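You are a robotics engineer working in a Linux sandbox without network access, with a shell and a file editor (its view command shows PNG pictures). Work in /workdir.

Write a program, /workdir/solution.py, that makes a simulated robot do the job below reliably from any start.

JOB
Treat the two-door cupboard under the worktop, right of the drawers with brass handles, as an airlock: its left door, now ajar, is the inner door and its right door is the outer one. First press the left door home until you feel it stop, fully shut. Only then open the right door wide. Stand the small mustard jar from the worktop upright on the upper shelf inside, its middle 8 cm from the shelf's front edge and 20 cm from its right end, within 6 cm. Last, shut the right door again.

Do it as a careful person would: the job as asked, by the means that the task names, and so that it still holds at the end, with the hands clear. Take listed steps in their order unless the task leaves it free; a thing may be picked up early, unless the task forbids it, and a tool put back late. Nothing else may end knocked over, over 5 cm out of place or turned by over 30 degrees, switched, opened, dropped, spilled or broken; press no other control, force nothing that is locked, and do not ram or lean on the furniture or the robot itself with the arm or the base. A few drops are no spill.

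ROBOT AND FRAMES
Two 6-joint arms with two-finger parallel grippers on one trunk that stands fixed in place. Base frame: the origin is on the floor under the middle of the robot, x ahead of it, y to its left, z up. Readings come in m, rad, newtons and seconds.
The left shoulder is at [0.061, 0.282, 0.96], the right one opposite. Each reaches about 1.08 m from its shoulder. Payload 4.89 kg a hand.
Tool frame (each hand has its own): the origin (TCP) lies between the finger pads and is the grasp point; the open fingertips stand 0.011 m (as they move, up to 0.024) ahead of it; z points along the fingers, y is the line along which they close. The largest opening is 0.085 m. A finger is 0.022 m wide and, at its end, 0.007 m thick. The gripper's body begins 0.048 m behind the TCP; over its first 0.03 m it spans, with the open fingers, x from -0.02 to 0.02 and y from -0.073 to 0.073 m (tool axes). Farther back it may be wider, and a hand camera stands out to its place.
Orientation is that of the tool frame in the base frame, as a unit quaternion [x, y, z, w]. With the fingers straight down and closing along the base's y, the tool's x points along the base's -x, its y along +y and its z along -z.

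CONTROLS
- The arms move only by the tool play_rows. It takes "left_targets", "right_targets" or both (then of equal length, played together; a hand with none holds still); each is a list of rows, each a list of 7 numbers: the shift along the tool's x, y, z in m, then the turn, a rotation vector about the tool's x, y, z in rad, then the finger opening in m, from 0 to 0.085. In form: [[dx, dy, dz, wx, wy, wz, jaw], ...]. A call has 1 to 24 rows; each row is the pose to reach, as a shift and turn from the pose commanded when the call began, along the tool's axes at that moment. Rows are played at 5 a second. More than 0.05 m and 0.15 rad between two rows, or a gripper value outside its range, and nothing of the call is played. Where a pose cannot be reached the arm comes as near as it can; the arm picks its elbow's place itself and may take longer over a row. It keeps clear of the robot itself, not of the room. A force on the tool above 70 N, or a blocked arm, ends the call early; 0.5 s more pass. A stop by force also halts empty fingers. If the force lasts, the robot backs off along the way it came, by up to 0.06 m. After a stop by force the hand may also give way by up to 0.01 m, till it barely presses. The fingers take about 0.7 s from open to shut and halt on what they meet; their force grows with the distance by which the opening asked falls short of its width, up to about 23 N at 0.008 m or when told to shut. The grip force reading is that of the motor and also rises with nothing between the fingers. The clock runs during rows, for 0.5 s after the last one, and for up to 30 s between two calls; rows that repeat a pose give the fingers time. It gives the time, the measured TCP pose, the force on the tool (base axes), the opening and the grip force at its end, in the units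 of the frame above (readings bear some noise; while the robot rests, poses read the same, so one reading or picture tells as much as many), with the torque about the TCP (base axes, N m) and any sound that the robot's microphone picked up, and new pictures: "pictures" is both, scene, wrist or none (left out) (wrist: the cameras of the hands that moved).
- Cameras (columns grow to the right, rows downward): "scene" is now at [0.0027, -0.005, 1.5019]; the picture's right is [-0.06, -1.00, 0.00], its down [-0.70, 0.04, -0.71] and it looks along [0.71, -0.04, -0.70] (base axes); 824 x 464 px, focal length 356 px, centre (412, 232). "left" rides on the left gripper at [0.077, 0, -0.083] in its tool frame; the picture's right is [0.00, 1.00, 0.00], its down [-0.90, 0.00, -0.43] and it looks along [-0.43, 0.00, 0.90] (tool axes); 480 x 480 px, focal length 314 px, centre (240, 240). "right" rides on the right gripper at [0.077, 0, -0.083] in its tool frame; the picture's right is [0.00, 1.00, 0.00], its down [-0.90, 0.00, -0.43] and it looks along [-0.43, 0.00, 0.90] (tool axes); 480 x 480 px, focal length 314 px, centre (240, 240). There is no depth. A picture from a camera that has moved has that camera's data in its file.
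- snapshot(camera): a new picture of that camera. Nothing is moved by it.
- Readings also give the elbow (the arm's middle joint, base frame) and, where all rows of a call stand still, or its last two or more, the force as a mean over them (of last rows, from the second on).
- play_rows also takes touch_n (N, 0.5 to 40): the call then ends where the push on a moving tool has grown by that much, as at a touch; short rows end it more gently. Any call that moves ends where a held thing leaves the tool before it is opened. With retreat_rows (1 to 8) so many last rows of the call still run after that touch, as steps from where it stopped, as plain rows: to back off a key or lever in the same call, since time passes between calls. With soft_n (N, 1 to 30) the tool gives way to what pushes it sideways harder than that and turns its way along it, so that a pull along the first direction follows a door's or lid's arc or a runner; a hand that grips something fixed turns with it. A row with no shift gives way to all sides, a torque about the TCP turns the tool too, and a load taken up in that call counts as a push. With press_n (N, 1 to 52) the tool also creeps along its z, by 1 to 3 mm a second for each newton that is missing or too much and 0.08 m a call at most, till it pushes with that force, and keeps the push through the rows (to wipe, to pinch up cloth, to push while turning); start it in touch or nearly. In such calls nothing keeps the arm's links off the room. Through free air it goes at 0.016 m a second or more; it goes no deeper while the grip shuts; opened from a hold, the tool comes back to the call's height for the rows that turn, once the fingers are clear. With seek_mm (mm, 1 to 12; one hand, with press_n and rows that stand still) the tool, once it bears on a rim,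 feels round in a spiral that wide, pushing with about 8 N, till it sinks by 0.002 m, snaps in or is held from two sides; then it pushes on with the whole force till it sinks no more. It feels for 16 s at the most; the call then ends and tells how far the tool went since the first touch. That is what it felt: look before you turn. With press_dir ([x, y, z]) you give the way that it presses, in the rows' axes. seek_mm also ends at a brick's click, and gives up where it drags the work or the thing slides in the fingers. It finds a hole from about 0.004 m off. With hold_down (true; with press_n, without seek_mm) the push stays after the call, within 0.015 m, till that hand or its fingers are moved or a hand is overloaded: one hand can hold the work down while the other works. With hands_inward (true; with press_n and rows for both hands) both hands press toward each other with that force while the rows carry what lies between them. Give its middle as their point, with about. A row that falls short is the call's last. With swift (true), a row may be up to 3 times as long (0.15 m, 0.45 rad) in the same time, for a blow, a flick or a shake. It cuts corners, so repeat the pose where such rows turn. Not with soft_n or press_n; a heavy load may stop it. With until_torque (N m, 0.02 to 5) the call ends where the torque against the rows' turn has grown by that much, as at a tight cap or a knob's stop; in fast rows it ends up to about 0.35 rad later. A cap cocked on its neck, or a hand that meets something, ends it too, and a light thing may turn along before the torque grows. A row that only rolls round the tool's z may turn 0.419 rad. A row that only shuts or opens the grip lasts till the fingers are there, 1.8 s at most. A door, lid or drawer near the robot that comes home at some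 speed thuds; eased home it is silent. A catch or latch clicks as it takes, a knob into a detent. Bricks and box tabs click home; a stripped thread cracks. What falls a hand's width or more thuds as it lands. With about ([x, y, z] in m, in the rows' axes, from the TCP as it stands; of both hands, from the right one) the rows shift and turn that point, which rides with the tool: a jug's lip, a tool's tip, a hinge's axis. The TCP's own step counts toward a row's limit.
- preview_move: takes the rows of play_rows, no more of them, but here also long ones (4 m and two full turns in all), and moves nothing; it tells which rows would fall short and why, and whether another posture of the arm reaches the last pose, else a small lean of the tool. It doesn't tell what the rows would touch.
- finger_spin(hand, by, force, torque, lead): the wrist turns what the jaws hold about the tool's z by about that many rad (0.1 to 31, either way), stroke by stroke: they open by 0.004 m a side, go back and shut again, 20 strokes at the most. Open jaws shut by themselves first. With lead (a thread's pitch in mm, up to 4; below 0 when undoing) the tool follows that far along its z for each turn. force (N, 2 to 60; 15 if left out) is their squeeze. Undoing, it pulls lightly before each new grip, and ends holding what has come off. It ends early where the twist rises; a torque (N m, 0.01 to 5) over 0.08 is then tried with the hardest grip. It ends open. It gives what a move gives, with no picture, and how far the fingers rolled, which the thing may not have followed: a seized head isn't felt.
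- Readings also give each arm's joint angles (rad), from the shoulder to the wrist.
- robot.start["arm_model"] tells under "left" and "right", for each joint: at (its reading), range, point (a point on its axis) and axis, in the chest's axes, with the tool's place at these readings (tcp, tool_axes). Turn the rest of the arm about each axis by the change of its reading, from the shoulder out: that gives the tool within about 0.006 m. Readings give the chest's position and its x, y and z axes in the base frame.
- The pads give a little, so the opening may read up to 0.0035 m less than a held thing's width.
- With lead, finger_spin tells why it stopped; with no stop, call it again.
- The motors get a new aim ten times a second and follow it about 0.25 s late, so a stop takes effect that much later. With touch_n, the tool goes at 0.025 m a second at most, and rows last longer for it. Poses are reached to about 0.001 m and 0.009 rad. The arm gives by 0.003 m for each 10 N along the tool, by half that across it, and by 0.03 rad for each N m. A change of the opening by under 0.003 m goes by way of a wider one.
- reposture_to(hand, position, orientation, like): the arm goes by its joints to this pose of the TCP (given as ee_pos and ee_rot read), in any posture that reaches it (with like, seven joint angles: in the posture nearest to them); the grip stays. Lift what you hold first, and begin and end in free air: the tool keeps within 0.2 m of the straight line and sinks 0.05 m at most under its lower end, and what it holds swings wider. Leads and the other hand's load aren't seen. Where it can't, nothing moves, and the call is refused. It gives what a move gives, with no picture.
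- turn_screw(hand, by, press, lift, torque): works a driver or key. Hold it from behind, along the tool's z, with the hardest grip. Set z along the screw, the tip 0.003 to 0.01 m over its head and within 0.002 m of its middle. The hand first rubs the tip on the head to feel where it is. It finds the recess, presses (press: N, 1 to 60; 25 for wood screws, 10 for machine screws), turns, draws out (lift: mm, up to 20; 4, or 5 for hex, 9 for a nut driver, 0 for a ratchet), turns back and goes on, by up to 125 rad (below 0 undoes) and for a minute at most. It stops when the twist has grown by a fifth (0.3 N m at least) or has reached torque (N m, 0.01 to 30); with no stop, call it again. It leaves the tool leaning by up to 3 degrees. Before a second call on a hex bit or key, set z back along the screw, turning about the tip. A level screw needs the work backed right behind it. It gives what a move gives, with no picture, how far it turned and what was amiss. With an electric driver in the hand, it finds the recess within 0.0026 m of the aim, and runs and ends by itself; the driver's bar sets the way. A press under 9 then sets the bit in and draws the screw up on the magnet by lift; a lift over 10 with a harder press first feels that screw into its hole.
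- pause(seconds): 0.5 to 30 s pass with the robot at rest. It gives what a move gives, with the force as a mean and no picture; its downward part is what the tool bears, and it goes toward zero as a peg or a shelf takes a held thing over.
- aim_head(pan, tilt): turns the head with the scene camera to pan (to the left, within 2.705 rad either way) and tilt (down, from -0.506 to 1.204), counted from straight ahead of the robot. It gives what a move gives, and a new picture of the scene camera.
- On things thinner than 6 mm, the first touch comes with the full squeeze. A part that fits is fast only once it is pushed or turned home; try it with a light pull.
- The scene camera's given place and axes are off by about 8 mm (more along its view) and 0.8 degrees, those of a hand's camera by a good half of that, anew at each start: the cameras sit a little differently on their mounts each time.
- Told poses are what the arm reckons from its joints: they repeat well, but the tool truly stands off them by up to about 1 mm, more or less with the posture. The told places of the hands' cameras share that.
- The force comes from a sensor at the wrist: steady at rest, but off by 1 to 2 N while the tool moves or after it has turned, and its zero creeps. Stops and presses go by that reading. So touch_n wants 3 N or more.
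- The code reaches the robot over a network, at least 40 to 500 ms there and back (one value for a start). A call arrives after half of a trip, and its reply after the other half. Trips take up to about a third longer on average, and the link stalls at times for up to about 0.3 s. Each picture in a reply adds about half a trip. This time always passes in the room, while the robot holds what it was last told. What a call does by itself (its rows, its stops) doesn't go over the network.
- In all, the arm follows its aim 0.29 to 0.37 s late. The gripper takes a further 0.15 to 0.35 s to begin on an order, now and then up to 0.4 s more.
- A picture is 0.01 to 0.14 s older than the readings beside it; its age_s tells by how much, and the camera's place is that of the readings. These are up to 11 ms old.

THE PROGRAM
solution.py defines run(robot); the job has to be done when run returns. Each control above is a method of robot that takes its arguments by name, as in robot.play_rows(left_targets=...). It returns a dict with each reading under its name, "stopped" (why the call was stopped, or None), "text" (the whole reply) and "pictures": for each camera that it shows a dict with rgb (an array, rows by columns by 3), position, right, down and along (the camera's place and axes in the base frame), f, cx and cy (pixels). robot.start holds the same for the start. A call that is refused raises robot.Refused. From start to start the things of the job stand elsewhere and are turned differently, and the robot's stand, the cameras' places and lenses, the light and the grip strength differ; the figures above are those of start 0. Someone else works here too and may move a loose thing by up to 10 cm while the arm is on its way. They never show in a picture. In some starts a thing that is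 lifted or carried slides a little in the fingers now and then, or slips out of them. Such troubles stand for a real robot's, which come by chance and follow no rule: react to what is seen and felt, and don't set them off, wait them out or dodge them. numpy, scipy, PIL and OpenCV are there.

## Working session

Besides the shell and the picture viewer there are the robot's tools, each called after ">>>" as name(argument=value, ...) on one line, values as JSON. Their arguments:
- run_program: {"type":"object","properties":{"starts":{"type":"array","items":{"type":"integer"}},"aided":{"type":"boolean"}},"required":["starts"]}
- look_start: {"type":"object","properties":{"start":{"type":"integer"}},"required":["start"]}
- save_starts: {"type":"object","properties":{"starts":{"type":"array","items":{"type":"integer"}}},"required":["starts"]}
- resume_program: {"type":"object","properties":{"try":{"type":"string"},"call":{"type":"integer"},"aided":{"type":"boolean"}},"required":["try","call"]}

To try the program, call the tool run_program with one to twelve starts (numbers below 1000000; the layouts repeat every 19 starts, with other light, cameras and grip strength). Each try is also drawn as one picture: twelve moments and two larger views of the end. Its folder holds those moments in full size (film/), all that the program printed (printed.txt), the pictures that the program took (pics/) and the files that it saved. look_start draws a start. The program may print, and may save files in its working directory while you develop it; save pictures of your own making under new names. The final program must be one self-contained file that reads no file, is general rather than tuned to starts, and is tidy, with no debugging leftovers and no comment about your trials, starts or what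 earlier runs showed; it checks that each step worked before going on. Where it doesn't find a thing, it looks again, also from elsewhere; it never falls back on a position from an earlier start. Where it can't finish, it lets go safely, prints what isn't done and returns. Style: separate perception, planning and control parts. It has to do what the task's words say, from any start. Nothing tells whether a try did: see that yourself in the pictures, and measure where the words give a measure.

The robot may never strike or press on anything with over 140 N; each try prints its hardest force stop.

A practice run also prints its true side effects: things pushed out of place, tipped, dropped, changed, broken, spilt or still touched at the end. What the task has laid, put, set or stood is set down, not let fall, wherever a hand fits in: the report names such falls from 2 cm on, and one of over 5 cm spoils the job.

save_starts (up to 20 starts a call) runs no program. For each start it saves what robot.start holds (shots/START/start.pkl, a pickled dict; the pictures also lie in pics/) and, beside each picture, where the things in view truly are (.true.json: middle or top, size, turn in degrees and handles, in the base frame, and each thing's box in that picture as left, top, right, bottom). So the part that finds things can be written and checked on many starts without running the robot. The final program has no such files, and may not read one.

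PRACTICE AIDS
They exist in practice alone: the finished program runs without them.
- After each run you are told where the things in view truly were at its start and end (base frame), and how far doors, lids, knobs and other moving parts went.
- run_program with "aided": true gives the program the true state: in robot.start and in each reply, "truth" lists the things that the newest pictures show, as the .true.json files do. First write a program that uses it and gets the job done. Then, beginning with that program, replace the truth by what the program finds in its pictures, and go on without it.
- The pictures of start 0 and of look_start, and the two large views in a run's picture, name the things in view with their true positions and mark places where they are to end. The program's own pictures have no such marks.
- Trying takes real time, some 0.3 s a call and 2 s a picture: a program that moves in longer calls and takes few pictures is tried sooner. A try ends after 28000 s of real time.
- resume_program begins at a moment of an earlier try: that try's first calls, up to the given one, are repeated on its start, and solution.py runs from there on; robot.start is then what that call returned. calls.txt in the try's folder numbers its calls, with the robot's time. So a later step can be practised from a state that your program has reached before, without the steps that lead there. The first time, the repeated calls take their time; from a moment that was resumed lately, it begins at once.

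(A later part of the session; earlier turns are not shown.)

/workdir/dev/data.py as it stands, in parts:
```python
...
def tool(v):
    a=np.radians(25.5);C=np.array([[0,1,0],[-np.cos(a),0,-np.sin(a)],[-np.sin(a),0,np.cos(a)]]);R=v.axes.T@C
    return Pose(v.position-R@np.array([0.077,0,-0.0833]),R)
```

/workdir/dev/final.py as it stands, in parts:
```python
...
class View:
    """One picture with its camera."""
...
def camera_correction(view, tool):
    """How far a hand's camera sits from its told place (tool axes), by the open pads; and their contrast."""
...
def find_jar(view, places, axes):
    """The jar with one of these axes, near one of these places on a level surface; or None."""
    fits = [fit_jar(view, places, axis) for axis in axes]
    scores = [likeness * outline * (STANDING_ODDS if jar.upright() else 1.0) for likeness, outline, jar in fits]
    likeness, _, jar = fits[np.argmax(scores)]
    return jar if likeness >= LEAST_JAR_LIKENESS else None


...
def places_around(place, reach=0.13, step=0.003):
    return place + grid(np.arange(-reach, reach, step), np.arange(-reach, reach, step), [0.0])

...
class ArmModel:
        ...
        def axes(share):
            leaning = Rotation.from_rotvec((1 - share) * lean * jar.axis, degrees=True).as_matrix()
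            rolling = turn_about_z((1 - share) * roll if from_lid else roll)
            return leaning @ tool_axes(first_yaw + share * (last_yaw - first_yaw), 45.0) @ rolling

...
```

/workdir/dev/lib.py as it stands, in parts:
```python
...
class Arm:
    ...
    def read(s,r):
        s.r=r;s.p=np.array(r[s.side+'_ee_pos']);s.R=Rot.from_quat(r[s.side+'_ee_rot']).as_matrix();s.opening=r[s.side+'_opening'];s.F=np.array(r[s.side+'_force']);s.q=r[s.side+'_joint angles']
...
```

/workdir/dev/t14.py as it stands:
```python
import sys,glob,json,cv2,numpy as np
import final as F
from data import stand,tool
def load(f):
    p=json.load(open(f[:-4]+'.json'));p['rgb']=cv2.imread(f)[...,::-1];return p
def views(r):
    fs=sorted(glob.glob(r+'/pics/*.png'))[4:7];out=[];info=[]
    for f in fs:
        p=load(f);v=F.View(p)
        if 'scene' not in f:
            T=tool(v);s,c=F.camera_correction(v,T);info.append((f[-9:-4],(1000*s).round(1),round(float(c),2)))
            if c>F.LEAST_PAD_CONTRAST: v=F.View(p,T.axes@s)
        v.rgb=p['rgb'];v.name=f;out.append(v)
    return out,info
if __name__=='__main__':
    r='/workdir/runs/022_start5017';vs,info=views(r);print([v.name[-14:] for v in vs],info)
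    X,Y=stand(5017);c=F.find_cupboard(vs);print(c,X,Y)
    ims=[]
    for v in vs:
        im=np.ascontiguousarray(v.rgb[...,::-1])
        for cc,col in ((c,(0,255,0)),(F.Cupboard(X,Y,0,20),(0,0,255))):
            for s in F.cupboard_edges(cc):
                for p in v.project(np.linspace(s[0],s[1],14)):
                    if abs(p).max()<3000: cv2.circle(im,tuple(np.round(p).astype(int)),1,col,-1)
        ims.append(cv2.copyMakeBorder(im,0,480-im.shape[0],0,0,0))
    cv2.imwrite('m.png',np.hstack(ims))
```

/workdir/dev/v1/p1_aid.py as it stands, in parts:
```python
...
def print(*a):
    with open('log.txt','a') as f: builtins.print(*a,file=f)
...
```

>>> run_program(starts=[6011,6012,6013,6014,6015,6016,6017,6018,6019])

```text
start 6011: the program ran to its end; ended at 194 s after 68 calls; force stops 0; side effects: none; picture: runs/026_start6011/film.png
truly, at the start (base frame, m): left crockery cupboard door middle [0.725, 0.358, 0.511], turned to 20.0 degrees (shut 0.0, open 108.0); right crockery cupboard door middle [0.794, -0.049, 0.511], turned to 0.0 degrees (shut 0.0, open 108.0); mustard jar middle [0.989, 0.262, 0.943], turned -22.0 degrees; top crockery cupboard shelf top [1.082, 0.15, 0.52], turned -90.0 degrees
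truly, at the end (base frame, m): left crockery cupboard door middle [0.794, 0.349, 0.511], turned to -0.0 degrees (shut 0.0, open 108.0); right crockery cupboard door middle [0.794, -0.049, 0.511], turned to -0.0 degrees (shut 0.0, open 108.0)
truly, parts that move: left crockery cupboard door turns from 0 (shut) to 108 (open) degrees: 20 at the start, -0 to 20 on the way, -0 at the end; right crockery cupboard door turns from 0 (shut) to 108 (open) degrees: 0 at the start, 0 to 97.7 on the way, -0 at the end; kitchen scale tare button slides from 0 (shut) to 2 (open) mm: -0 at the start, -0 to -0 on the way, -0 at the end
Done: the jar stands on the upper shelf and both doors are shut.

start 6012: the program ran to its end; ended at 181 s after 68 calls; force stops 0; side effects: none; picture: runs/026_start6012/film.png
truly, at the start (base frame, m): left crockery cupboard door middle [0.775, 0.358, 0.511], turned to 20.0 degrees (shut 0.0, open 108.0); right crockery cupboard door middle [0.844, -0.049, 0.511], turned to 0.0 degrees (shut 0.0, open 108.0); mustard jar middle [1.062, 0.275, 0.943], turned 119.0 degrees; top crockery cupboard shelf top [1.132, 0.15, 0.52], turned -90.0 degrees
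truly, at the end (base frame, m): left crockery cupboard door middle [0.844, 0.349, 0.511], turned to -0.0 degrees (shut 0.0, open 108.0); right crockery cupboard door middle [0.844, -0.049, 0.511], turned to -0.0 degrees (shut 0.0, open 108.0)
truly, parts that move: left crockery cupboard door turns from 0 (shut) to 108 (open) degrees: 20 at the start, -0 to 20 on the way, -0 at the end; right crockery cupboard door turns from 0 (shut) to 108 (open) degrees: 0 at the start, 0 to 98 on the way, -0 at the end; kitchen scale tare button slides from 0 (shut) to 2 (open) mm: -0 at the start, -0 to -0 on the way, -0 at the end
Done: the jar stands on the upper shelf and both doors are shut.

start 6013: the program ran to its end; ended at 181 s after 68 calls; force stops 0; side effects: none; picture: runs/026_start6013/film.png
truly, at the start (base frame, m): left crockery cupboard door middle [0.675, 0.358, 0.511], turned to 20.0 degrees (shut 0.0, open 108.0); right crockery cupboard door middle [0.744, -0.049, 0.511], turned to 0.0 degrees (shut 0.0, open 108.0); mustard jar middle [0.88, 0.251, 0.943], turned 155.0 degrees; lid middle [0.88, 0.251, 0.983], turned 155.0 degrees; wire hook hanger middle [0.848, -0.35, 0.945], turned -90.0 degrees
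truly, at the end (base frame, m): left crockery cupboard door middle [0.744, 0.349, 0.511], turned to -0.0 degrees (shut 0.0, open 108.0); right crockery cupboard door middle [0.744, -0.049, 0.511], turned to -0.0 degrees (shut 0.0, open 108.0)
truly, parts that move: left crockery cupboard door turns from 0 (shut) to 108 (open) degrees: 20 at the start, -0 to 20 on the way, -0 at the end; right crockery cupboard door turns from 0 (shut) to 108 (open) degrees: 0 at the start, 0 to 98 on the way, -0 at the end; kitchen scale tare button slides from 0 (shut) to 2 (open) mm: -0 at the start, -0 to -0 on the way, -0 at the end
Done: the jar stands on the upper shelf and both doors are shut.

start 6014: the program ran to its end; ended at 189 s after 68 calls; force stops 0; side effects: none; picture: runs/026_start6014/film.png
truly, at the start (base frame, m): left crockery cupboard door middle [0.625, 0.408, 0.511], turned to 20.0 degrees (shut 0.0, open 108.0); right crockery cupboard door middle [0.694, 0.001, 0.511], turned to 0.0 degrees (shut 0.0, open 108.0); mustard jar middle [0.778, 0.255, 0.943], turned 45.0 degrees; lid middle [0.778, 0.255, 0.983], turned 45.0 degrees; wire hook hanger middle [0.798, -0.299, 0.945], turned -90.0 degrees; radish sprout middle [0.831, -0.36, 0.967], turned -68.0 degrees; cress sprig middle [0.839, -0.382, 0.966], turned 171.0 degrees; lettuce leaf middle [0.832, -0.401, 0.967], turned 70.0 degrees
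truly, at the end (base frame, m): left crockery cupboard door middle [0.694, 0.399, 0.511], turned to -0.0 degrees (shut 0.0, open 108.0); right crockery cupboard door middle [0.694, 0.001, 0.511], turned to -0.0 degrees (shut 0.0, open 108.0); wire hook hanger middle [0.798, -0.299, 0.945], turned -90.0 degrees; pak choi leaf middle [0.793, -0.439, 0.957], turned 76.0 degrees; cress leaf middle [0.802, -0.402, 0.953], turned -53.0 degrees; radish sprout middle [0.831, -0.36, 0.967], turned -68.0 degrees; pak choi leaf middle [0.803, -0.46, 0.965], turned -164.0 degrees; cress sprig middle [0.813, -0.423, 0.949], turned -80.0 degrees; lettuce leaf middle [0.832, -0.401, 0.967], turned 70.0 degrees; cress sprig middle [0.839, -0.382, 0.966], turned 171.0 degrees; cress sprig middle [0.824, -0.449, 0.982], turned 50.0 degrees
truly, parts that move: left crockery cupboard door turns from 0 (shut) to 108 (open) degrees: 20 at the start, -0 to 20 on the way, -0 at the end; right crockery cupboard door turns from 0 (shut) to 108 (open) degrees: 0 at the start, 0 to 98.1 on the way, -0 at the end
Done: the jar stands on the upper shelf and both doors are shut.

start 6015: the program ran to its end; ended at 175 s after 68 calls; force stops 0; side effects: none; picture: runs/026_start6015/film.png
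truly, at the start (base frame, m): left crockery cupboard door middle [0.625, 0.408, 0.511], turned to 20.0 degrees (shut 0.0, open 108.0); right crockery cupboard door middle [0.694, 0.001, 0.511], turned to 0.0 degrees (shut 0.0, open 108.0); mustard jar middle [0.903, 0.107, 0.943], turned 66.0 degrees; wire hook hanger middle [0.798, -0.3, 0.945], turned -90.0 degrees; cress leaf middle [0.802, -0.402, 0.953], turned -53.0 degrees; radish sprout middle [0.831, -0.36, 0.967], turned -68.0 degrees; lid middle [0.903, 0.107, 0.983], turned 66.0 degrees; cress sprig middle [0.839, -0.382, 0.966], turned 171.0 degrees; pak choi leaf middle [0.793, -0.439, 0.957], turned 76.0 degrees; lettuce leaf middle [0.832, -0.401, 0.967], turned 70.0 degrees; cress sprig middle [0.812, -0.423, 0.949], turned -80.0 degrees; radish sprout middle [0.804, -0.446, 0.972], turned -169.0 degrees; cress leaf middle [0.809, -0.435, 0.95], turned -124.0 degrees; cress sprig middle [0.831, -0.429, 0.96], turned -90.0 degrees; cress sprig middle [0.852, -0.412, 0.986], turned -74.0 degrees; cress leaf middle [0.818, -0.44, 0.957], turned -144.0 degrees
truly, at the end (base frame, m): left crockery cupboard door middle [0.694, 0.399, 0.511], turned to -0.0 degrees (shut 0.0, open 108.0); right crockery cupboard door middle [0.694, 0.001, 0.511], turned to -0.0 degrees (shut 0.0, open 108.0); wire hook hanger middle [0.798, -0.3, 0.945], turned -90.0 degrees; pak choi leaf middle [0.793, -0.439, 0.957], turned 76.0 degrees; cress leaf middle [0.802, -0.402, 0.953], turned -53.0 degrees; radish sprout middle [0.804, -0.446, 0.972], turned -169.0 degrees; radish sprout middle [0.831, -0.36, 0.967], turned -68.0 degrees; pak choi leaf middle [0.803, -0.461, 0.965], turned -164.0 degrees; cress sprig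 middle [0.812, -0.423, 0.949], turned -80.0 degrees; lettuce leaf middle [0.832, -0.401, 0.967], turned 70.0 degrees; cress leaf middle [0.826, -0.389, 0.943], turned -116.0 degrees; cress sprig middle [0.839, -0.382, 0.966], turned 171.0 degrees; cress sprig middle [0.823, -0.45, 0.982], turned 50.0 degrees
truly, parts that move: left crockery cupboard door turns from 0 (shut) to 108 (open) degrees: 20 at the start, -0 to 20 on the way, -0 at the end; right crockery cupboard door turns from 0 (shut) to 108 (open) degrees: 0 at the start, 0 to 97.9 on the way, -0 at the end
Done: the jar stands on the upper shelf and both doors are shut.

start 6016: the program ran to its end; ended at 202 s after 68 calls; force stops 0; side effects: none; picture: runs/026_start6016/film.png
truly, at the start (base frame, m): left crockery cupboard door middle [0.675, 0.358, 0.511], turned to 20.0 degrees (shut 0.0, open 108.0); right crockery cupboard door middle [0.744, -0.049, 0.511], turned to 0.0 degrees (shut 0.0, open 108.0); mustard jar middle [0.841, 0.122, 0.943], turned -138.0 degrees; lid middle [0.841, 0.122, 0.983], turned -138.0 degrees; wire hook hanger middle [0.848, -0.35, 0.945], turned -90.0 degrees
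truly, at the end (base frame, m): left crockery cupboard door middle [0.744, 0.349, 0.511], turned to -0.0 degrees (shut 0.0, open 108.0); right crockery cupboard door middle [0.744, -0.049, 0.511], turned to -0.0 degrees (shut 0.0, open 108.0)
truly, parts that move: left crockery cupboard door turns from 0 (shut) to 108 (open) degrees: 20 at the start, -0 to 20 on the way, -0 at the end; right crockery cupboard door turns from 0 (shut) to 108 (open) degrees: 0 at the start, 0 to 96.7 on the way, -0 at the end
Done: the jar stands on the upper shelf and both doors are shut.

start 6017: the program ran to its end; ended at 173 s after 68 calls; force stops 0; side effects: none; picture: runs/026_start6017/film.png
truly, at the start (base frame, m): left crockery cupboard door middle [0.725, 0.358, 0.511], turned to 20.0 degrees (shut 0.0, open 108.0); right crockery cupboard door middle [0.794, -0.049, 0.511], turned to 0.0 degrees (shut 0.0, open 108.0); mustard jar middle [0.922, 0.247, 0.943], turned -72.0 degrees; top crockery cupboard shelf top [1.082, 0.15, 0.52], turned -90.0 degrees; wire hook hanger middle [0.898, -0.35, 0.945], turned -90.0 degrees; radish sprout middle [0.931, -0.41, 0.967], turned -68.0 degrees; pak choi leaf middle [0.893, -0.489, 0.957], turned 76.0 degrees; cress sprig middle [0.939, -0.432, 0.966], turned 171.0 degrees; lettuce leaf middle [0.932, -0.451, 0.967], turned 70.0 degrees; cress leaf middle [0.96, -0.409, 0.953], turned -4.0 degrees; pak choi leaf middle [0.903, -0.511, 0.965], turned -164.0 degrees; cress sprig middle [0.923, -0.5, 0.982], turned 50.0 degrees; cress sprig middle [0.966, -0.428, 0.954], turned -47.0 degrees; lettuce leaf middle [0.945, -0.491, 0.961], turned -108.0 degrees; cress sprig middle [0.957, -0.489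, 0.986], turned -7.0 degrees
truly, at the end (base frame, m): left crockery cupboard door middle [0.794, 0.349, 0.511], turned to -0.0 degrees (shut 0.0, open 108.0); right crockery cupboard door middle [0.794, -0.049, 0.511], turned to -0.0 degrees (shut 0.0, open 108.0)
truly, parts that move: left crockery cupboard door turns from 0 (shut) to 108 (open) degrees: 20 at the start, -0 to 20 on the way, -0 at the end; right crockery cupboard door turns from 0 (shut) to 108 (open) degrees: 0 at the start, 0 to 98.5 on the way, -0 at the end
Done: the jar stands on the upper shelf and both doors are shut.

start 6018: the program ran to its end; ended at 192 s after 68 calls; force stops 0; side effects: none; picture: runs/026_start6018/film.png
truly, at the start (base frame, m): left crockery cupboard door middle [0.625, 0.408, 0.511], turned to 20.0 degrees (shut 0.0, open 108.0); right crockery cupboard door middle [0.694, 0.001, 0.511], turned to 0.0 degrees (shut 0.0, open 108.0); mustard jar middle [0.822, 0.253, 0.943], turned -106.0 degrees; lid middle [0.822, 0.253, 0.983], turned -106.0 degrees
truly, at the end (base frame, m): left crockery cupboard door middle [0.694, 0.399, 0.511], turned to -0.0 degrees (shut 0.0, open 108.0); right crockery cupboard door middle [0.694, 0.001, 0.511], turned to -0.0 degrees (shut 0.0, open 108.0); wire hook hanger middle [0.798, -0.299, 0.945], turned -90.0 degrees; pak choi leaf middle [0.793, -0.439, 0.957], turned 76.0 degrees; cress leaf middle [0.802, -0.402, 0.953], turned -53.0 degrees; radish sprout middle [0.804, -0.446, 0.972], turned -169.0 degrees; radish sprout middle [0.831, -0.36, 0.967], turned -68.0 degrees; pak choi leaf middle [0.803, -0.46, 0.965], turned -164.0 degrees; cress sprig middle [0.813, -0.423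, 0.949], turned -80.0 degrees; lettuce leaf middle [0.832, -0.401, 0.967], turned 70.0 degrees; cress sprig middle [0.839, -0.382, 0.966], turned 171.0 degrees; cress sprig middle [0.824, -0.449, 0.982], turned 50.0 degrees; cress sprig middle [0.831, -0.429, 0.96], turned -90.0 degrees
truly, parts that move: left crockery cupboard door turns from 0 (shut) to 108 (open) degrees: 20 at the start, -0 to 20 on the way, -0 at the end; right crockery cupboard door turns from 0 (shut) to 108 (open) degrees: 0 at the start, 0 to 98.7 on the way, -0 at the end; kitchen scale tare button slides from 0 (shut) to 2 (open) mm: -0 at the start, -0 to -0 on the way, -0 at the end
Done: the jar stands on the upper shelf and both doors are shut.

start 6019: the program ran to its end; ended at 174 s after 68 calls; force stops 0; side effects: none; picture: runs/026_start6019/film.png
truly, at the start (base frame, m): left crockery cupboard door middle [0.575, 0.458, 0.511], turned to 20.0 degrees (shut 0.0, open 108.0); right crockery cupboard door middle [0.644, 0.051, 0.511], turned to 0.0 degrees (shut 0.0, open 108.0); mustard jar middle [0.793, 0.303, 0.943], turned 93.0 degrees; lid middle [0.793, 0.303, 0.983], turned 93.0 degrees; wire hook hanger middle [0.748, -0.25, 0.945], turned -90.0 degrees
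truly, at the end (base frame, m): left crockery cupboard door middle [0.644, 0.449, 0.511], turned to -0.0 degrees (shut 0.0, open 108.0); right crockery cupboard door middle [0.644, 0.051, 0.511], turned to -0.0 degrees (shut 0.0, open 108.0); wire hook hanger middle [0.748, -0.25, 0.945], turned -90.0 degrees; pak choi leaf middle [0.743, -0.389, 0.957], turned 76.0 degrees; cress leaf middle [0.752, -0.352, 0.953], turned -53.0 degrees; radish sprout middle [0.754, -0.396, 0.972], turned -169.0 degrees; pak choi leaf middle [0.753, -0.411, 0.965], turned -164.0 degrees; cress sprig middle [0.762, -0.373, 0.949], turned -80.0 degrees; lettuce leaf middle [0.782, -0.351, 0.967], turned 70.0 degrees; cress sprig middle [0.773, -0.4, 0.982], turned 50.0 degrees; radish sprout middle [0.781, -0.31, 0.967], turned -68.0 degrees; cress leaf middle [0.768, -0.39, 0.957], turned -144.0 degrees; cress leaf middle [0.776, -0.339, 0.943], turned -116.0 degrees; cress sprig middle [0.789, -0.332, 0.966], turned 171.0 degrees; cress sprig middle [0.781, -0.379, 0.96], turned -90.0 degrees; cress leaf middle [0.775, -0.418, 0.98], turned -160.0 degrees
truly, parts that move: left crockery cupboard door turns from 0 (shut) to 108 (open) degrees: 20 at the start, -0 to 20 on the way, -0 at the end; right crockery cupboard door turns from 0 (shut) to 108 (open) degrees: 0 at the start, 0 to 97.1 on the way, -0 at the end
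Done: the jar stands on the upper shelf and both doors are shut.
```

```bash
cd /workdir/dev; python rep2.py 025 026; md5sum ../solution.py final.py ../runs/026_start6019/solution.py
```

```text
6001 16 seen [4. 1.] hand [-5. -3.] | []
6002 17 seen [9. 0.] hand [-7. -2.] | []
6003 18 seen [-7.  1.] hand [-15.  -2.] | []
6004 0 seen [20.  5.] hand [-5.  1.] | ['Trying to stand the jar on the shelf: the jar is not held by its body.', 'Trying to stand the jar on the shelf: the jar is not held by its body.']
6005 1 seen [14.  4.] hand [-5. -1.] | []
6006 2 seen [13.  6.] hand [-9.  2.] | []
6007 3 seen [4. 6.] hand [-11.   2.] | []
6008 4 seen [8. 0.] hand [-3. -3.] | []
6009 5 seen [20.  5.] hand [-4. -0.] | []
6010 6 seen [6. 4.] hand [-10.   1.] | []
6011 7 seen [12.  3.] hand [-3. -0.] | []
6012 8 seen [-10.  -3.] hand [-23.  -2.] | []
6013 9 seen [2. 3.] hand [-7.  2.] | []
6014 10 seen [6. 3.] hand [-4. -0.] | []
6015 11 seen [-13.   3.] hand [-9.  0.] | []
6016 12 seen [17.  4.] hand [-2.  1.] | []
6017 13 seen [8. 1.] hand [-7. -2.] | []
6018 14 seen [ 8. -1.] hand [-7. -3.] | []
6019 15 seen [7. 5.] hand [-4.  2.] | []
be7a7abe60e9c9c3db6ee17216d28dde  ../solution.py
be7a7abe60e9c9c3db6ee17216d28dde  final.py
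be7a7abe60e9c9c3db6ee17216d28dde  ../runs/026_start6019/solution.py
```

View /workdir/dev/sheet.png

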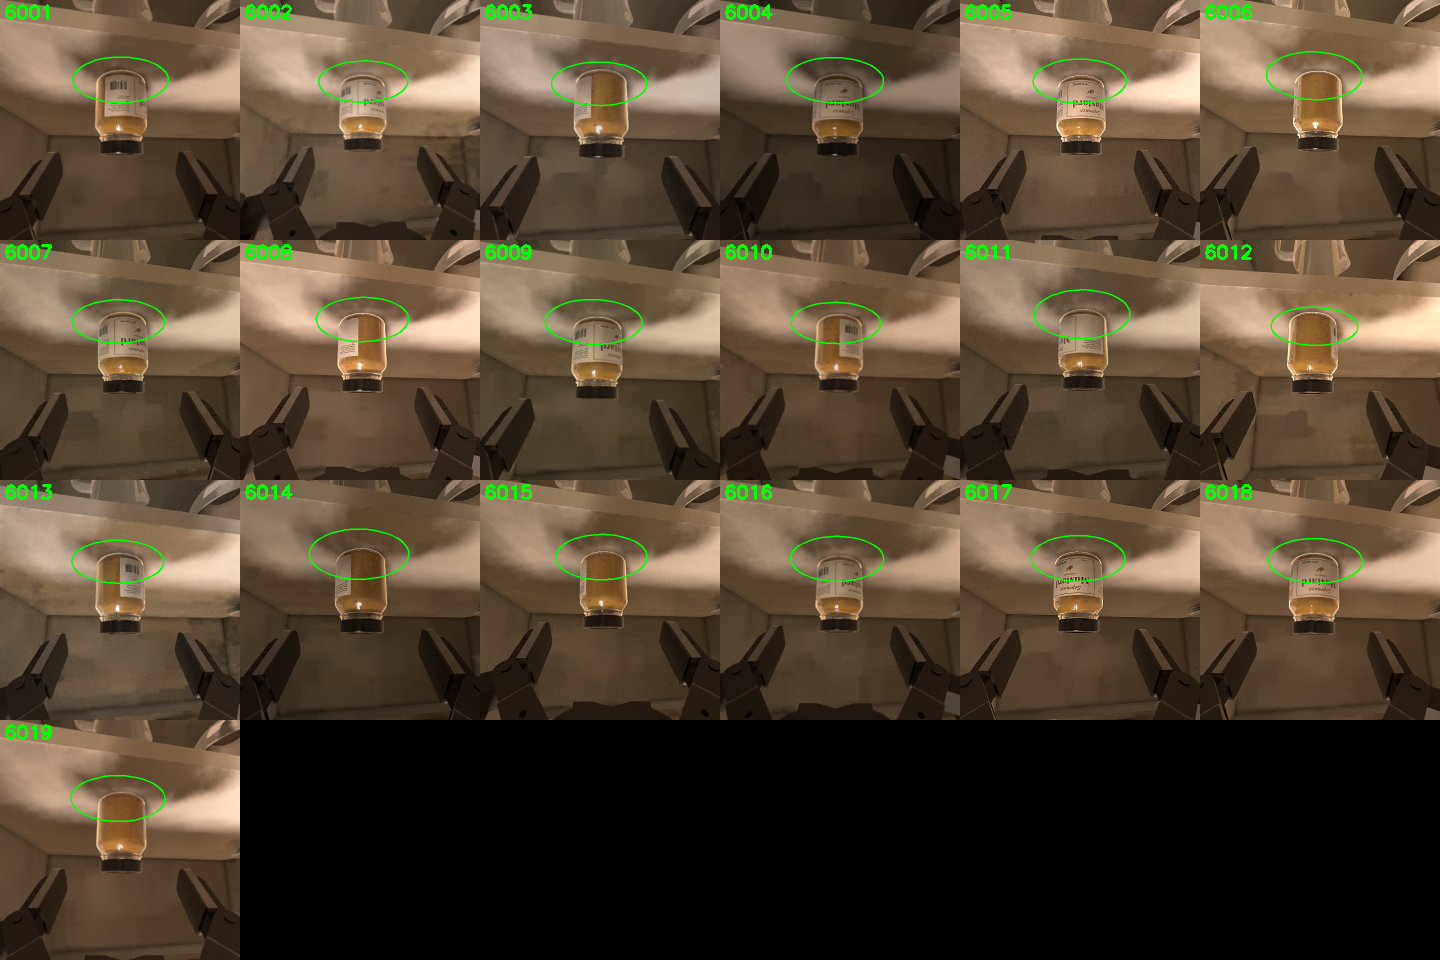

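```bash
cd /workdir; sed -n 33,84p runs/025_start6004/calls.txt | tr '\n' ';'; echo; cd dev; python - <<'E'
import glob,json,cv2,numpy as np
import final as F
from t14 import load
from data import tool
fs=sorted(glob.glob('/workdir/runs/025_start6004/pics/*_left.png'));v=F.View(load(fs[1]));s,_=F.camera_correction(v,tool(v));t=[]
for f in fs:
    p=load(f)
    if p['position'][0]>0.7 and p['position'][2]>1.0:
        T=tool(F.View(p));v=F.View(p,T.axes@s);j=F.find_jar(v,F.places_around(np.array([1.015,0.189,0.9])),F.STANDING)
        print(f[-12:],T.position.round(3),None if j is None else j.place.round(3));im=cv2.resize(p['rgb'][...,::-1],(260,260),interpolation=cv2.INTER_AREA);cv2.putText(im,f[-12:-9],(4,18),0,0.6,(0,255,0),2);t.append(im)
cv2.imwrite('m.png',np.hstack(t))
E
cat > p12_read.py <<'E'


def run(robot):
    r=robot.start;print(r['time'],r['left_ee_pos'],r['left_opening'],r['left_grasp_force'],r['left_force'],r.get('stopped'),r['text'][-200:] if 'heard' in r['text'] or 'thud' in r['text'] else '')
E
```

```text
33 85.5 s play_rows;34 86.6 s aim_head;35 86.7 s snapshot;36 87.0 s snapshot;37 91.5 s play_rows;38 91.5 s snapshot;39 95.9 s play_rows;40 96.0 s snapshot;41 101.1 s play_rows;42 103.4 s play_rows;43 105.9 s play_rows;44 106.9 s play_rows;45 108.1 s play_rows;46 109.6 s play_rows;47 110.6 s play_rows;48 112.2 s play_rows;49 115.9 s play_rows;50 117.9 s play_rows;51 118.9 s play_rows;52 120.0 s aim_head;53 120.1 s snapshot;54 120.2 s snapshot;55 124.5 s play_rows;56 124.6 s snapshot;57 128.8 s play_rows;58 128.9 s snapshot;59 134.2 s play_rows;60 136.4 s play_rows;61 138.8 s play_rows;62 139.7 s play_rows;63 140.9 s play_rows;64 142.5 s play_rows;65 143.5 s play_rows;66 145.0 s play_rows;67 148.8 s play_rows;68 149.8 s play_rows;69 150.8 s play_rows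;70 151.8 s aim_head;71 152.0 s snapshot;72 152.1 s snapshot;73 157.3 s play_rows;74 157.3 s snapshot;75 161.6 s play_rows;76 161.7 s snapshot;77 167.7 s play_rows;78 170.0 s play_rows;79 171.3 s play_rows;80 175.1 s play_rows;81 180.0 s play_rows;82 183.8 s play_rows;83 185.2 s play_rows;84 186.9 s play_rows;
049_left.png [0.937 0.198 1.066] [1.015 0.191 0.9  ]
052_left.png [0.942 0.19  1.006] [1.009 0.19  0.9  ]
071_left.png [0.935 0.208 1.072] [1.015 0.201 0.9  ]
074_left.png [0.942 0.2   1.007] [1.017 0.201 0.9  ]
092_left.png [0.935 0.209 1.068] [1.013 0.201 0.9  ]
095_left.png [0.939 0.2   1.006] [1.012 0.2   0.9  ]
```

View /workdir/dev/m.png

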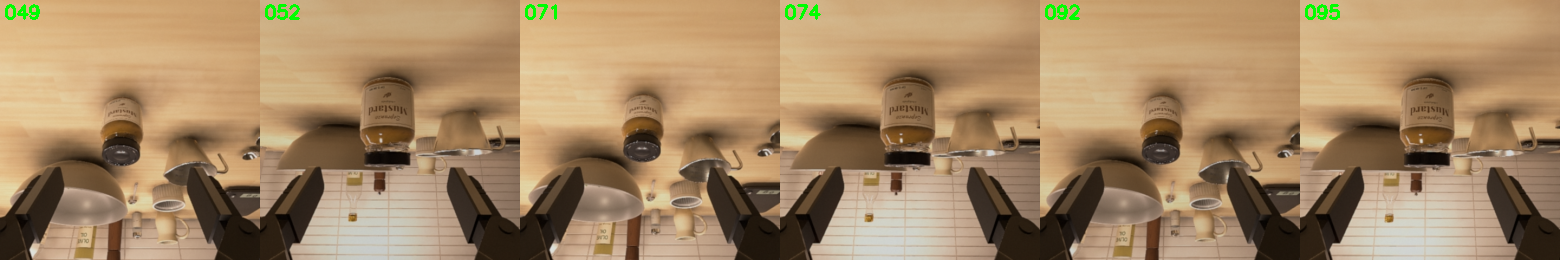

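```bash
cd /workdir/dev; cat > ../solution.py <<'E'
def run(robot):
    r=robot.start;print(r['time'],r['left_ee_pos'],'open',r['left_opening'],'grip',r['left_grasp_force'],'F',r['left_force'],r.get('stopped'));print(r['text'][:260].replace('\n',' | '))
E
```

```text
(no output)
```

>>> resume_program(try="025_start6004", call=42)

```text
start 6004: the program ran to its end; ended at 103 s after 0 calls; force stops 0; side effects: mustard jar is still touched; picture: runs/027_start6004/film.png
truly, at the start (base frame, m): left crockery cupboard door middle [0.725, 0.358, 0.511], turned to 20.0 degrees (shut 0.0, open 108.0); right crockery cupboard door middle [0.794, -0.049, 0.511], turned to 0.0 degrees (shut 0.0, open 108.0); mustard jar middle [1.015, 0.189, 0.943], turned -92.0 degrees
truly, at the end (base frame, m): left crockery cupboard door middle [0.794, 0.349, 0.511], turned to -0.0 degrees (shut 0.0, open 108.0); right crockery cupboard door middle [0.586, -0.267, 0.511], turned to 98.0 degrees (shut 0.0, open 108.0); mustard jar middle [1.015, 0.189, 0.943], turned -91.0 degrees; top crockery cupboard shelf top [1.082, 0.15, 0.52], turned -90.0 degrees; lid middle [1.015, 0.189, 0.983], turned -91.0 degrees; steel measuring cup middle [1.11, 0.326, 0.932], turned -90.0 degrees; grey bowl middle [1.214, 0.08, 0.946], turned -90.0 degrees; big measuring spoon middle [1.065, 0.502, 0.909], turned -90.0 degrees; small measuring spoon middle [1.125, 0.503, 0.906], turned -90.0 degrees; salt dish middle [1.319, 0.31, 0.923], turned -90.0 degrees; wire hook hanger middle [0.898, -0.349, 0.945], turned -90.0 degrees; side plate middle [1.002, 0.37, 0.542], turned -88.0 degrees
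truly, parts that move: left crockery cupboard door turns from 0 (shut) to 108 (open) degrees: 20 at the start, -0 to 20 on the way, -0 at the end; right crockery cupboard door turns from 0 (shut) to 108 (open) degrees: 0 at the start, 0 to 98 on the way, 98 at the end
103.4 [1.0093, 0.1898, 0.9476] open 0.0596 grip 24.5 F [-0.5, 0.3, -0.1] None
time: 103.4 | left_ee_pos: [1.0093, 0.1898, 0.9476] | left_ee_rot: [0.0, 0.906, 0.0, 0.423] | left_force: [-0.5, 0.3, -0.1] | left_mean force: [-0.44, 0.31, 0.06] | left_ft_torque: [0.0, -0.06, -0.01] | left_opening: 0.0596 | left_grasp_force: 24.5 | left_joint angles: [0.124
```

>>> resume_program(try="025_start6004", call=43)

```text
start 6004: the program ran to its end; ended at 105 s after 0 calls; force stops 0; side effects: mustard jar is still touched; picture: runs/028_start6004/film.png
truly, at the start (base frame, m): left crockery cupboard door middle [0.725, 0.358, 0.511], turned to 20.0 degrees (shut 0.0, open 108.0); right crockery cupboard door middle [0.794, -0.049, 0.511], turned to 0.0 degrees (shut 0.0, open 108.0); mustard jar middle [1.015, 0.189, 0.943], turned -92.0 degrees
truly, at the end (base frame, m): left crockery cupboard door middle [0.794, 0.349, 0.511], turned to -0.0 degrees (shut 0.0, open 108.0); right crockery cupboard door middle [0.586, -0.267, 0.511], turned to 98.0 degrees (shut 0.0, open 108.0); mustard jar middle [1.016, 0.189, 0.988], turned -91.0 degrees; top crockery cupboard shelf top [1.082, 0.15, 0.52], turned -90.0 degrees; lid middle [1.016, 0.189, 1.028], turned -91.0 degrees; steel measuring cup middle [1.11, 0.326, 0.932], turned -90.0 degrees; grey bowl middle [1.214, 0.08, 0.946], turned -90.0 degrees; salt dish middle [1.319, 0.31, 0.923], turned -90.0 degrees; wire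 hook hanger middle [0.898, -0.349, 0.945], turned -90.0 degrees
truly, parts that move: left crockery cupboard door turns from 0 (shut) to 108 (open) degrees: 20 at the start, -0 to 20 on the way, -0 at the end; right crockery cupboard door turns from 0 (shut) to 108 (open) degrees: 0 at the start, 0 to 98 on the way, 98 at the end
104.7 [1.0101, 0.1898, 0.9922] open 0.0596 grip 23.7 F [0.2, 0.2, -3.6] None
time: 104.7 | left_ee_pos: [1.0101, 0.1898, 0.9922] | left_ee_rot: [0.0, 0.906, 0.0, 0.423] | left_force: [0.2, 0.2, -3.6] | left_ft_torque: [-0.02, -0.02, -0.03] | left_opening: 0.0596 | left_grasp_force: 23.7 | left_joint angles: [0.124, 0.976, 0.0, 0.925, 2.768, 1.665, 0
```

>>> resume_program(try="025_start6004", call=45)

```text
start 6004: the program ran to its end; ended at 110 s after 0 calls; force stops 0; side effects: mustard jar is still touched; picture: runs/029_start6004/film.png
truly, at the start (base frame, m): left crockery cupboard door middle [0.725, 0.358, 0.511], turned to 20.0 degrees (shut 0.0, open 108.0); right crockery cupboard door middle [0.794, -0.049, 0.511], turned to 0.0 degrees (shut 0.0, open 108.0); mustard jar middle [1.015, 0.189, 0.943], turned -92.0 degrees
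truly, at the end (base frame, m): left crockery cupboard door middle [0.794, 0.349, 0.511], turned to -0.0 degrees (shut 0.0, open 108.0); right crockery cupboard door middle [0.586, -0.267, 0.511], turned to 98.0 degrees (shut 0.0, open 108.0); mustard jar middle [1.016, 0.189, 0.943], turned -91.0 degrees; top crockery cupboard shelf top [1.082, 0.15, 0.52], turned -90.0 degrees; lid middle [1.016, 0.189, 0.983], turned -91.0 degrees; steel measuring cup middle [1.11, 0.326, 0.932], turned -90.0 degrees; grey bowl middle [1.214, 0.08, 0.946], turned -90.0 degrees; big measuring spoon middle [1.065, 0.502, 0.909], turned -90.0 degrees; small measuring spoon middle [1.125, 0.503, 0.906], turned -90.0 degrees; salt dish middle [1.319, 0.31, 0.923], turned -90.0 degrees; wire hook hanger middle [0.898, -0.349, 0.945], turned -90.0 degrees; side plate middle [1.002, 0.37, 0.542], turned -88.0 degrees
truly, parts that move: left crockery cupboard door turns from 0 (shut) to 108 (open) degrees: 20 at the start, -0 to 20 on the way, -0 at the end; right crockery cupboard door turns from 0 (shut) to 108 (open) degrees: 0 at the start, 0 to 98 on the way, 98 at the end
110.0 [1.01, 0.1892, 0.9476] open 0.0596 grip 23.7 F [0.1, 0.0, -1.4] stopped in row 18 (left hand): the force on the tool changed by as much as was asked; the commanded pose now lies on the row's line, as far along as the tool got
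time: 110.0 | left_ee_pos: [1.01, 0.1892, 0.9476] | left_ee_rot: [0.0, 0.906, 0.0, 0.423] | left_force: [0.1, 0.0, -1.4] | left_ft_torque: [0.01, 0.09, 0.0] | left_opening: 0.0596 | left_grasp_force: 23.7 | left_joint angles: [0.124, 1.023, 0.0, 0.955, 2.847, 1.665, 0.08] | l
```

```bash
cd /workdir; cp dev/final.py solution.py; md5sum solution.py
```

```text
be7a7abe60e9c9c3db6ee17216d28dde  solution.py
```

View /workdir/runs/025_start6004/film.png

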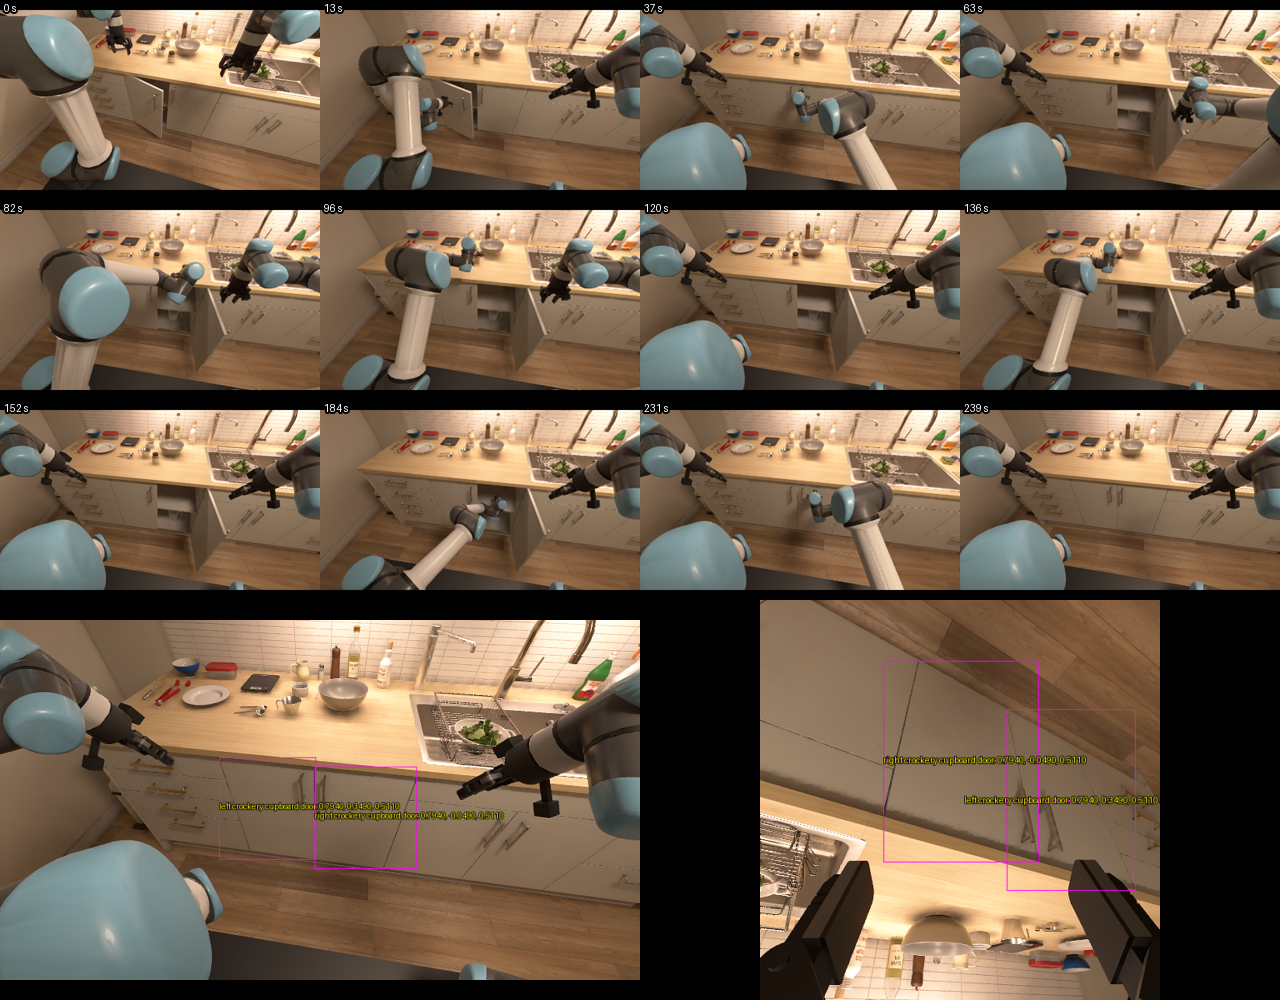

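```bash
cd /workdir; md5sum solution.py runs/026_start6019/solution.py; python -c "import ast;ast.parse(open('solution.py').read());print('parses')"; grep -n "open(\|pickle\|truth\|imwrite\|log(" solution.py; grep -L "^Done" runs/0{07,08,09,10,11,12,14,18,19,21,22,25,26}_start*/printed.txt 2>/dev/null; echo; grep -H "Trying" runs/0{07,08,09,10,11,12,14,18,19,21,22,25,26}_start*/printed.txt 2>/dev/null | cut -c1-150 | uniq
```

```text
be7a7abe60e9c9c3db6ee17216d28dde  solution.py
be7a7abe60e9c9c3db6ee17216d28dde  runs/026_start6019/solution.py
parses
152:        self.light = np.log((red + green + blue) / 3 + 12.0)
runs/009_start21/printed.txt
runs/014_start3017/printed.txt
runs/022_start5017/printed.txt

runs/009_start20/printed.txt:Trying to stand the jar on the shelf: the jar is not held by its body.
runs/009_start21/printed.txt:Trying to stand the jar on the shelf: the jar is not held by its body.
runs/009_start21/printed.txt:Trying to stand the jar on the shelf: the jar is not seen standing anywhere.
runs/009_start22/printed.txt:Trying to stand the jar on the shelf: the left hand did not arrive (out of reach).
runs/009_start23/printed.txt:Trying to stand the jar on the shelf: the jar is no longer where it was seen.
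runs/009_start24/printed.txt:Trying to open the right door wide: the door did not come along with its handle.
runs/009_start25/printed.txt:Trying to stand the jar on the shelf: the left hand did not arrive (out of reach).
runs/009_start26/printed.txt:Trying to open the right door wide: the door did not come along with its top edge.
runs/009_start28/printed.txt:Trying to stand the jar on the shelf: the jar is not held by its body.
runs/009_start30/printed.txt:Trying to stand the jar on the shelf: the jar is not held by its body.
runs/009_start32/printed.txt:Trying to press the left door home: the door was not felt to stop at its frame.
runs/010_start37/printed.txt:Trying to stand the jar on the shelf: the jar is not held by its body.
runs/011_start2002/printed.txt:Trying to stand the jar on the shelf: the jar is not held by its body.
runs/012_start3003/printed.txt:Trying to stand the jar on the shelf: the jar is not held by its body.
runs/012_start3006/printed.txt:Trying to stand the jar on the shelf: the jar is not held by its body.
runs/014_start3017/printed.txt:Trying to stand the jar on the shelf: the left hand did not arrive (stopped in row 11 (left hand): the held thing left 
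runs/014_start3017/printed.txt:Trying to stand the jar on the shelf: the jar is not seen standing anywhere.
runs/022_start5017/printed.txt:Trying to press the left door home: the door was not felt to stop at its frame.
runs/025_start6004/printed.txt:Trying to stand the jar on the shelf: the jar is not held by its body.
```

```bash
cd /workdir/runs; for b in 007 008 009 010 011 012 014 018 019 021 022 025 026; do d=$(ls -d ${b}_* | head -1); echo "$b tries $(ls -d ${b}_* | wc -l) done $(grep -l '^Done' ${b}_*/printed.txt | wc -l) | $(tail -2 $d/solution.py | tr '\n' ' ' | cut -c1-130)"; done; head -5 009_start21/printed.txt
```

```text
007 tries 3 done 3 |         return g     setattr(Job,_n,_w(getattr(Job,_n),_n)) 
008 tries 12 done 12 |         return g     setattr(Job,_n,_w(getattr(Job,_n),_n)) 
009 tries 10 done 9 |         once('press_home',w)     _run(R()) 
010 tries 12 done 12 |         return g     setattr(Job,_n,_w(getattr(Job,_n),_n)) 
011 tries 12 done 12 |         return g     setattr(Job,_n,_w(getattr(Job,_n),_n)) 
012 tries 12 done 12 |                 return     print("Done: the jar stands on the upper shelf and both doors are shut.") 
014 tries 12 done 11 |                 return     print("Done: the jar stands on the upper shelf and both doors are shut.") 
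018 tries 5 done 5 |                 return     print("Done: the jar stands on the upper shelf and both doors are shut.") 
019 tries 5 done 5 |                 return     print("Done: the jar stands on the upper shelf and both doors are shut.") 
021 tries 12 done 12 |                 return     print("Done: the jar stands on the upper shelf and both doors are shut.") 
022 tries 7 done 6 |                 return     print("Done: the jar stands on the upper shelf and both doors are shut.") 
025 tries 10 done 10 |                 return     print("Done: the jar stands on the upper shelf and both doors are shut.") 
026 tries 9 done 9 |                 return     print("Done: the jar stands on the upper shelf and both doors are shut.") 
Trying to stand the jar on the shelf: the jar is not held by its body.
Trying to stand the jar on the shelf: the jar is not seen standing anywhere.
Trying to stand the jar on the shelf: the jar is not seen standing anywhere.
Trying to stand the jar on the shelf: the jar is not seen standing anywhere.
Trying to stand the jar on the shelf: the jar is not seen standing anywhere.
```

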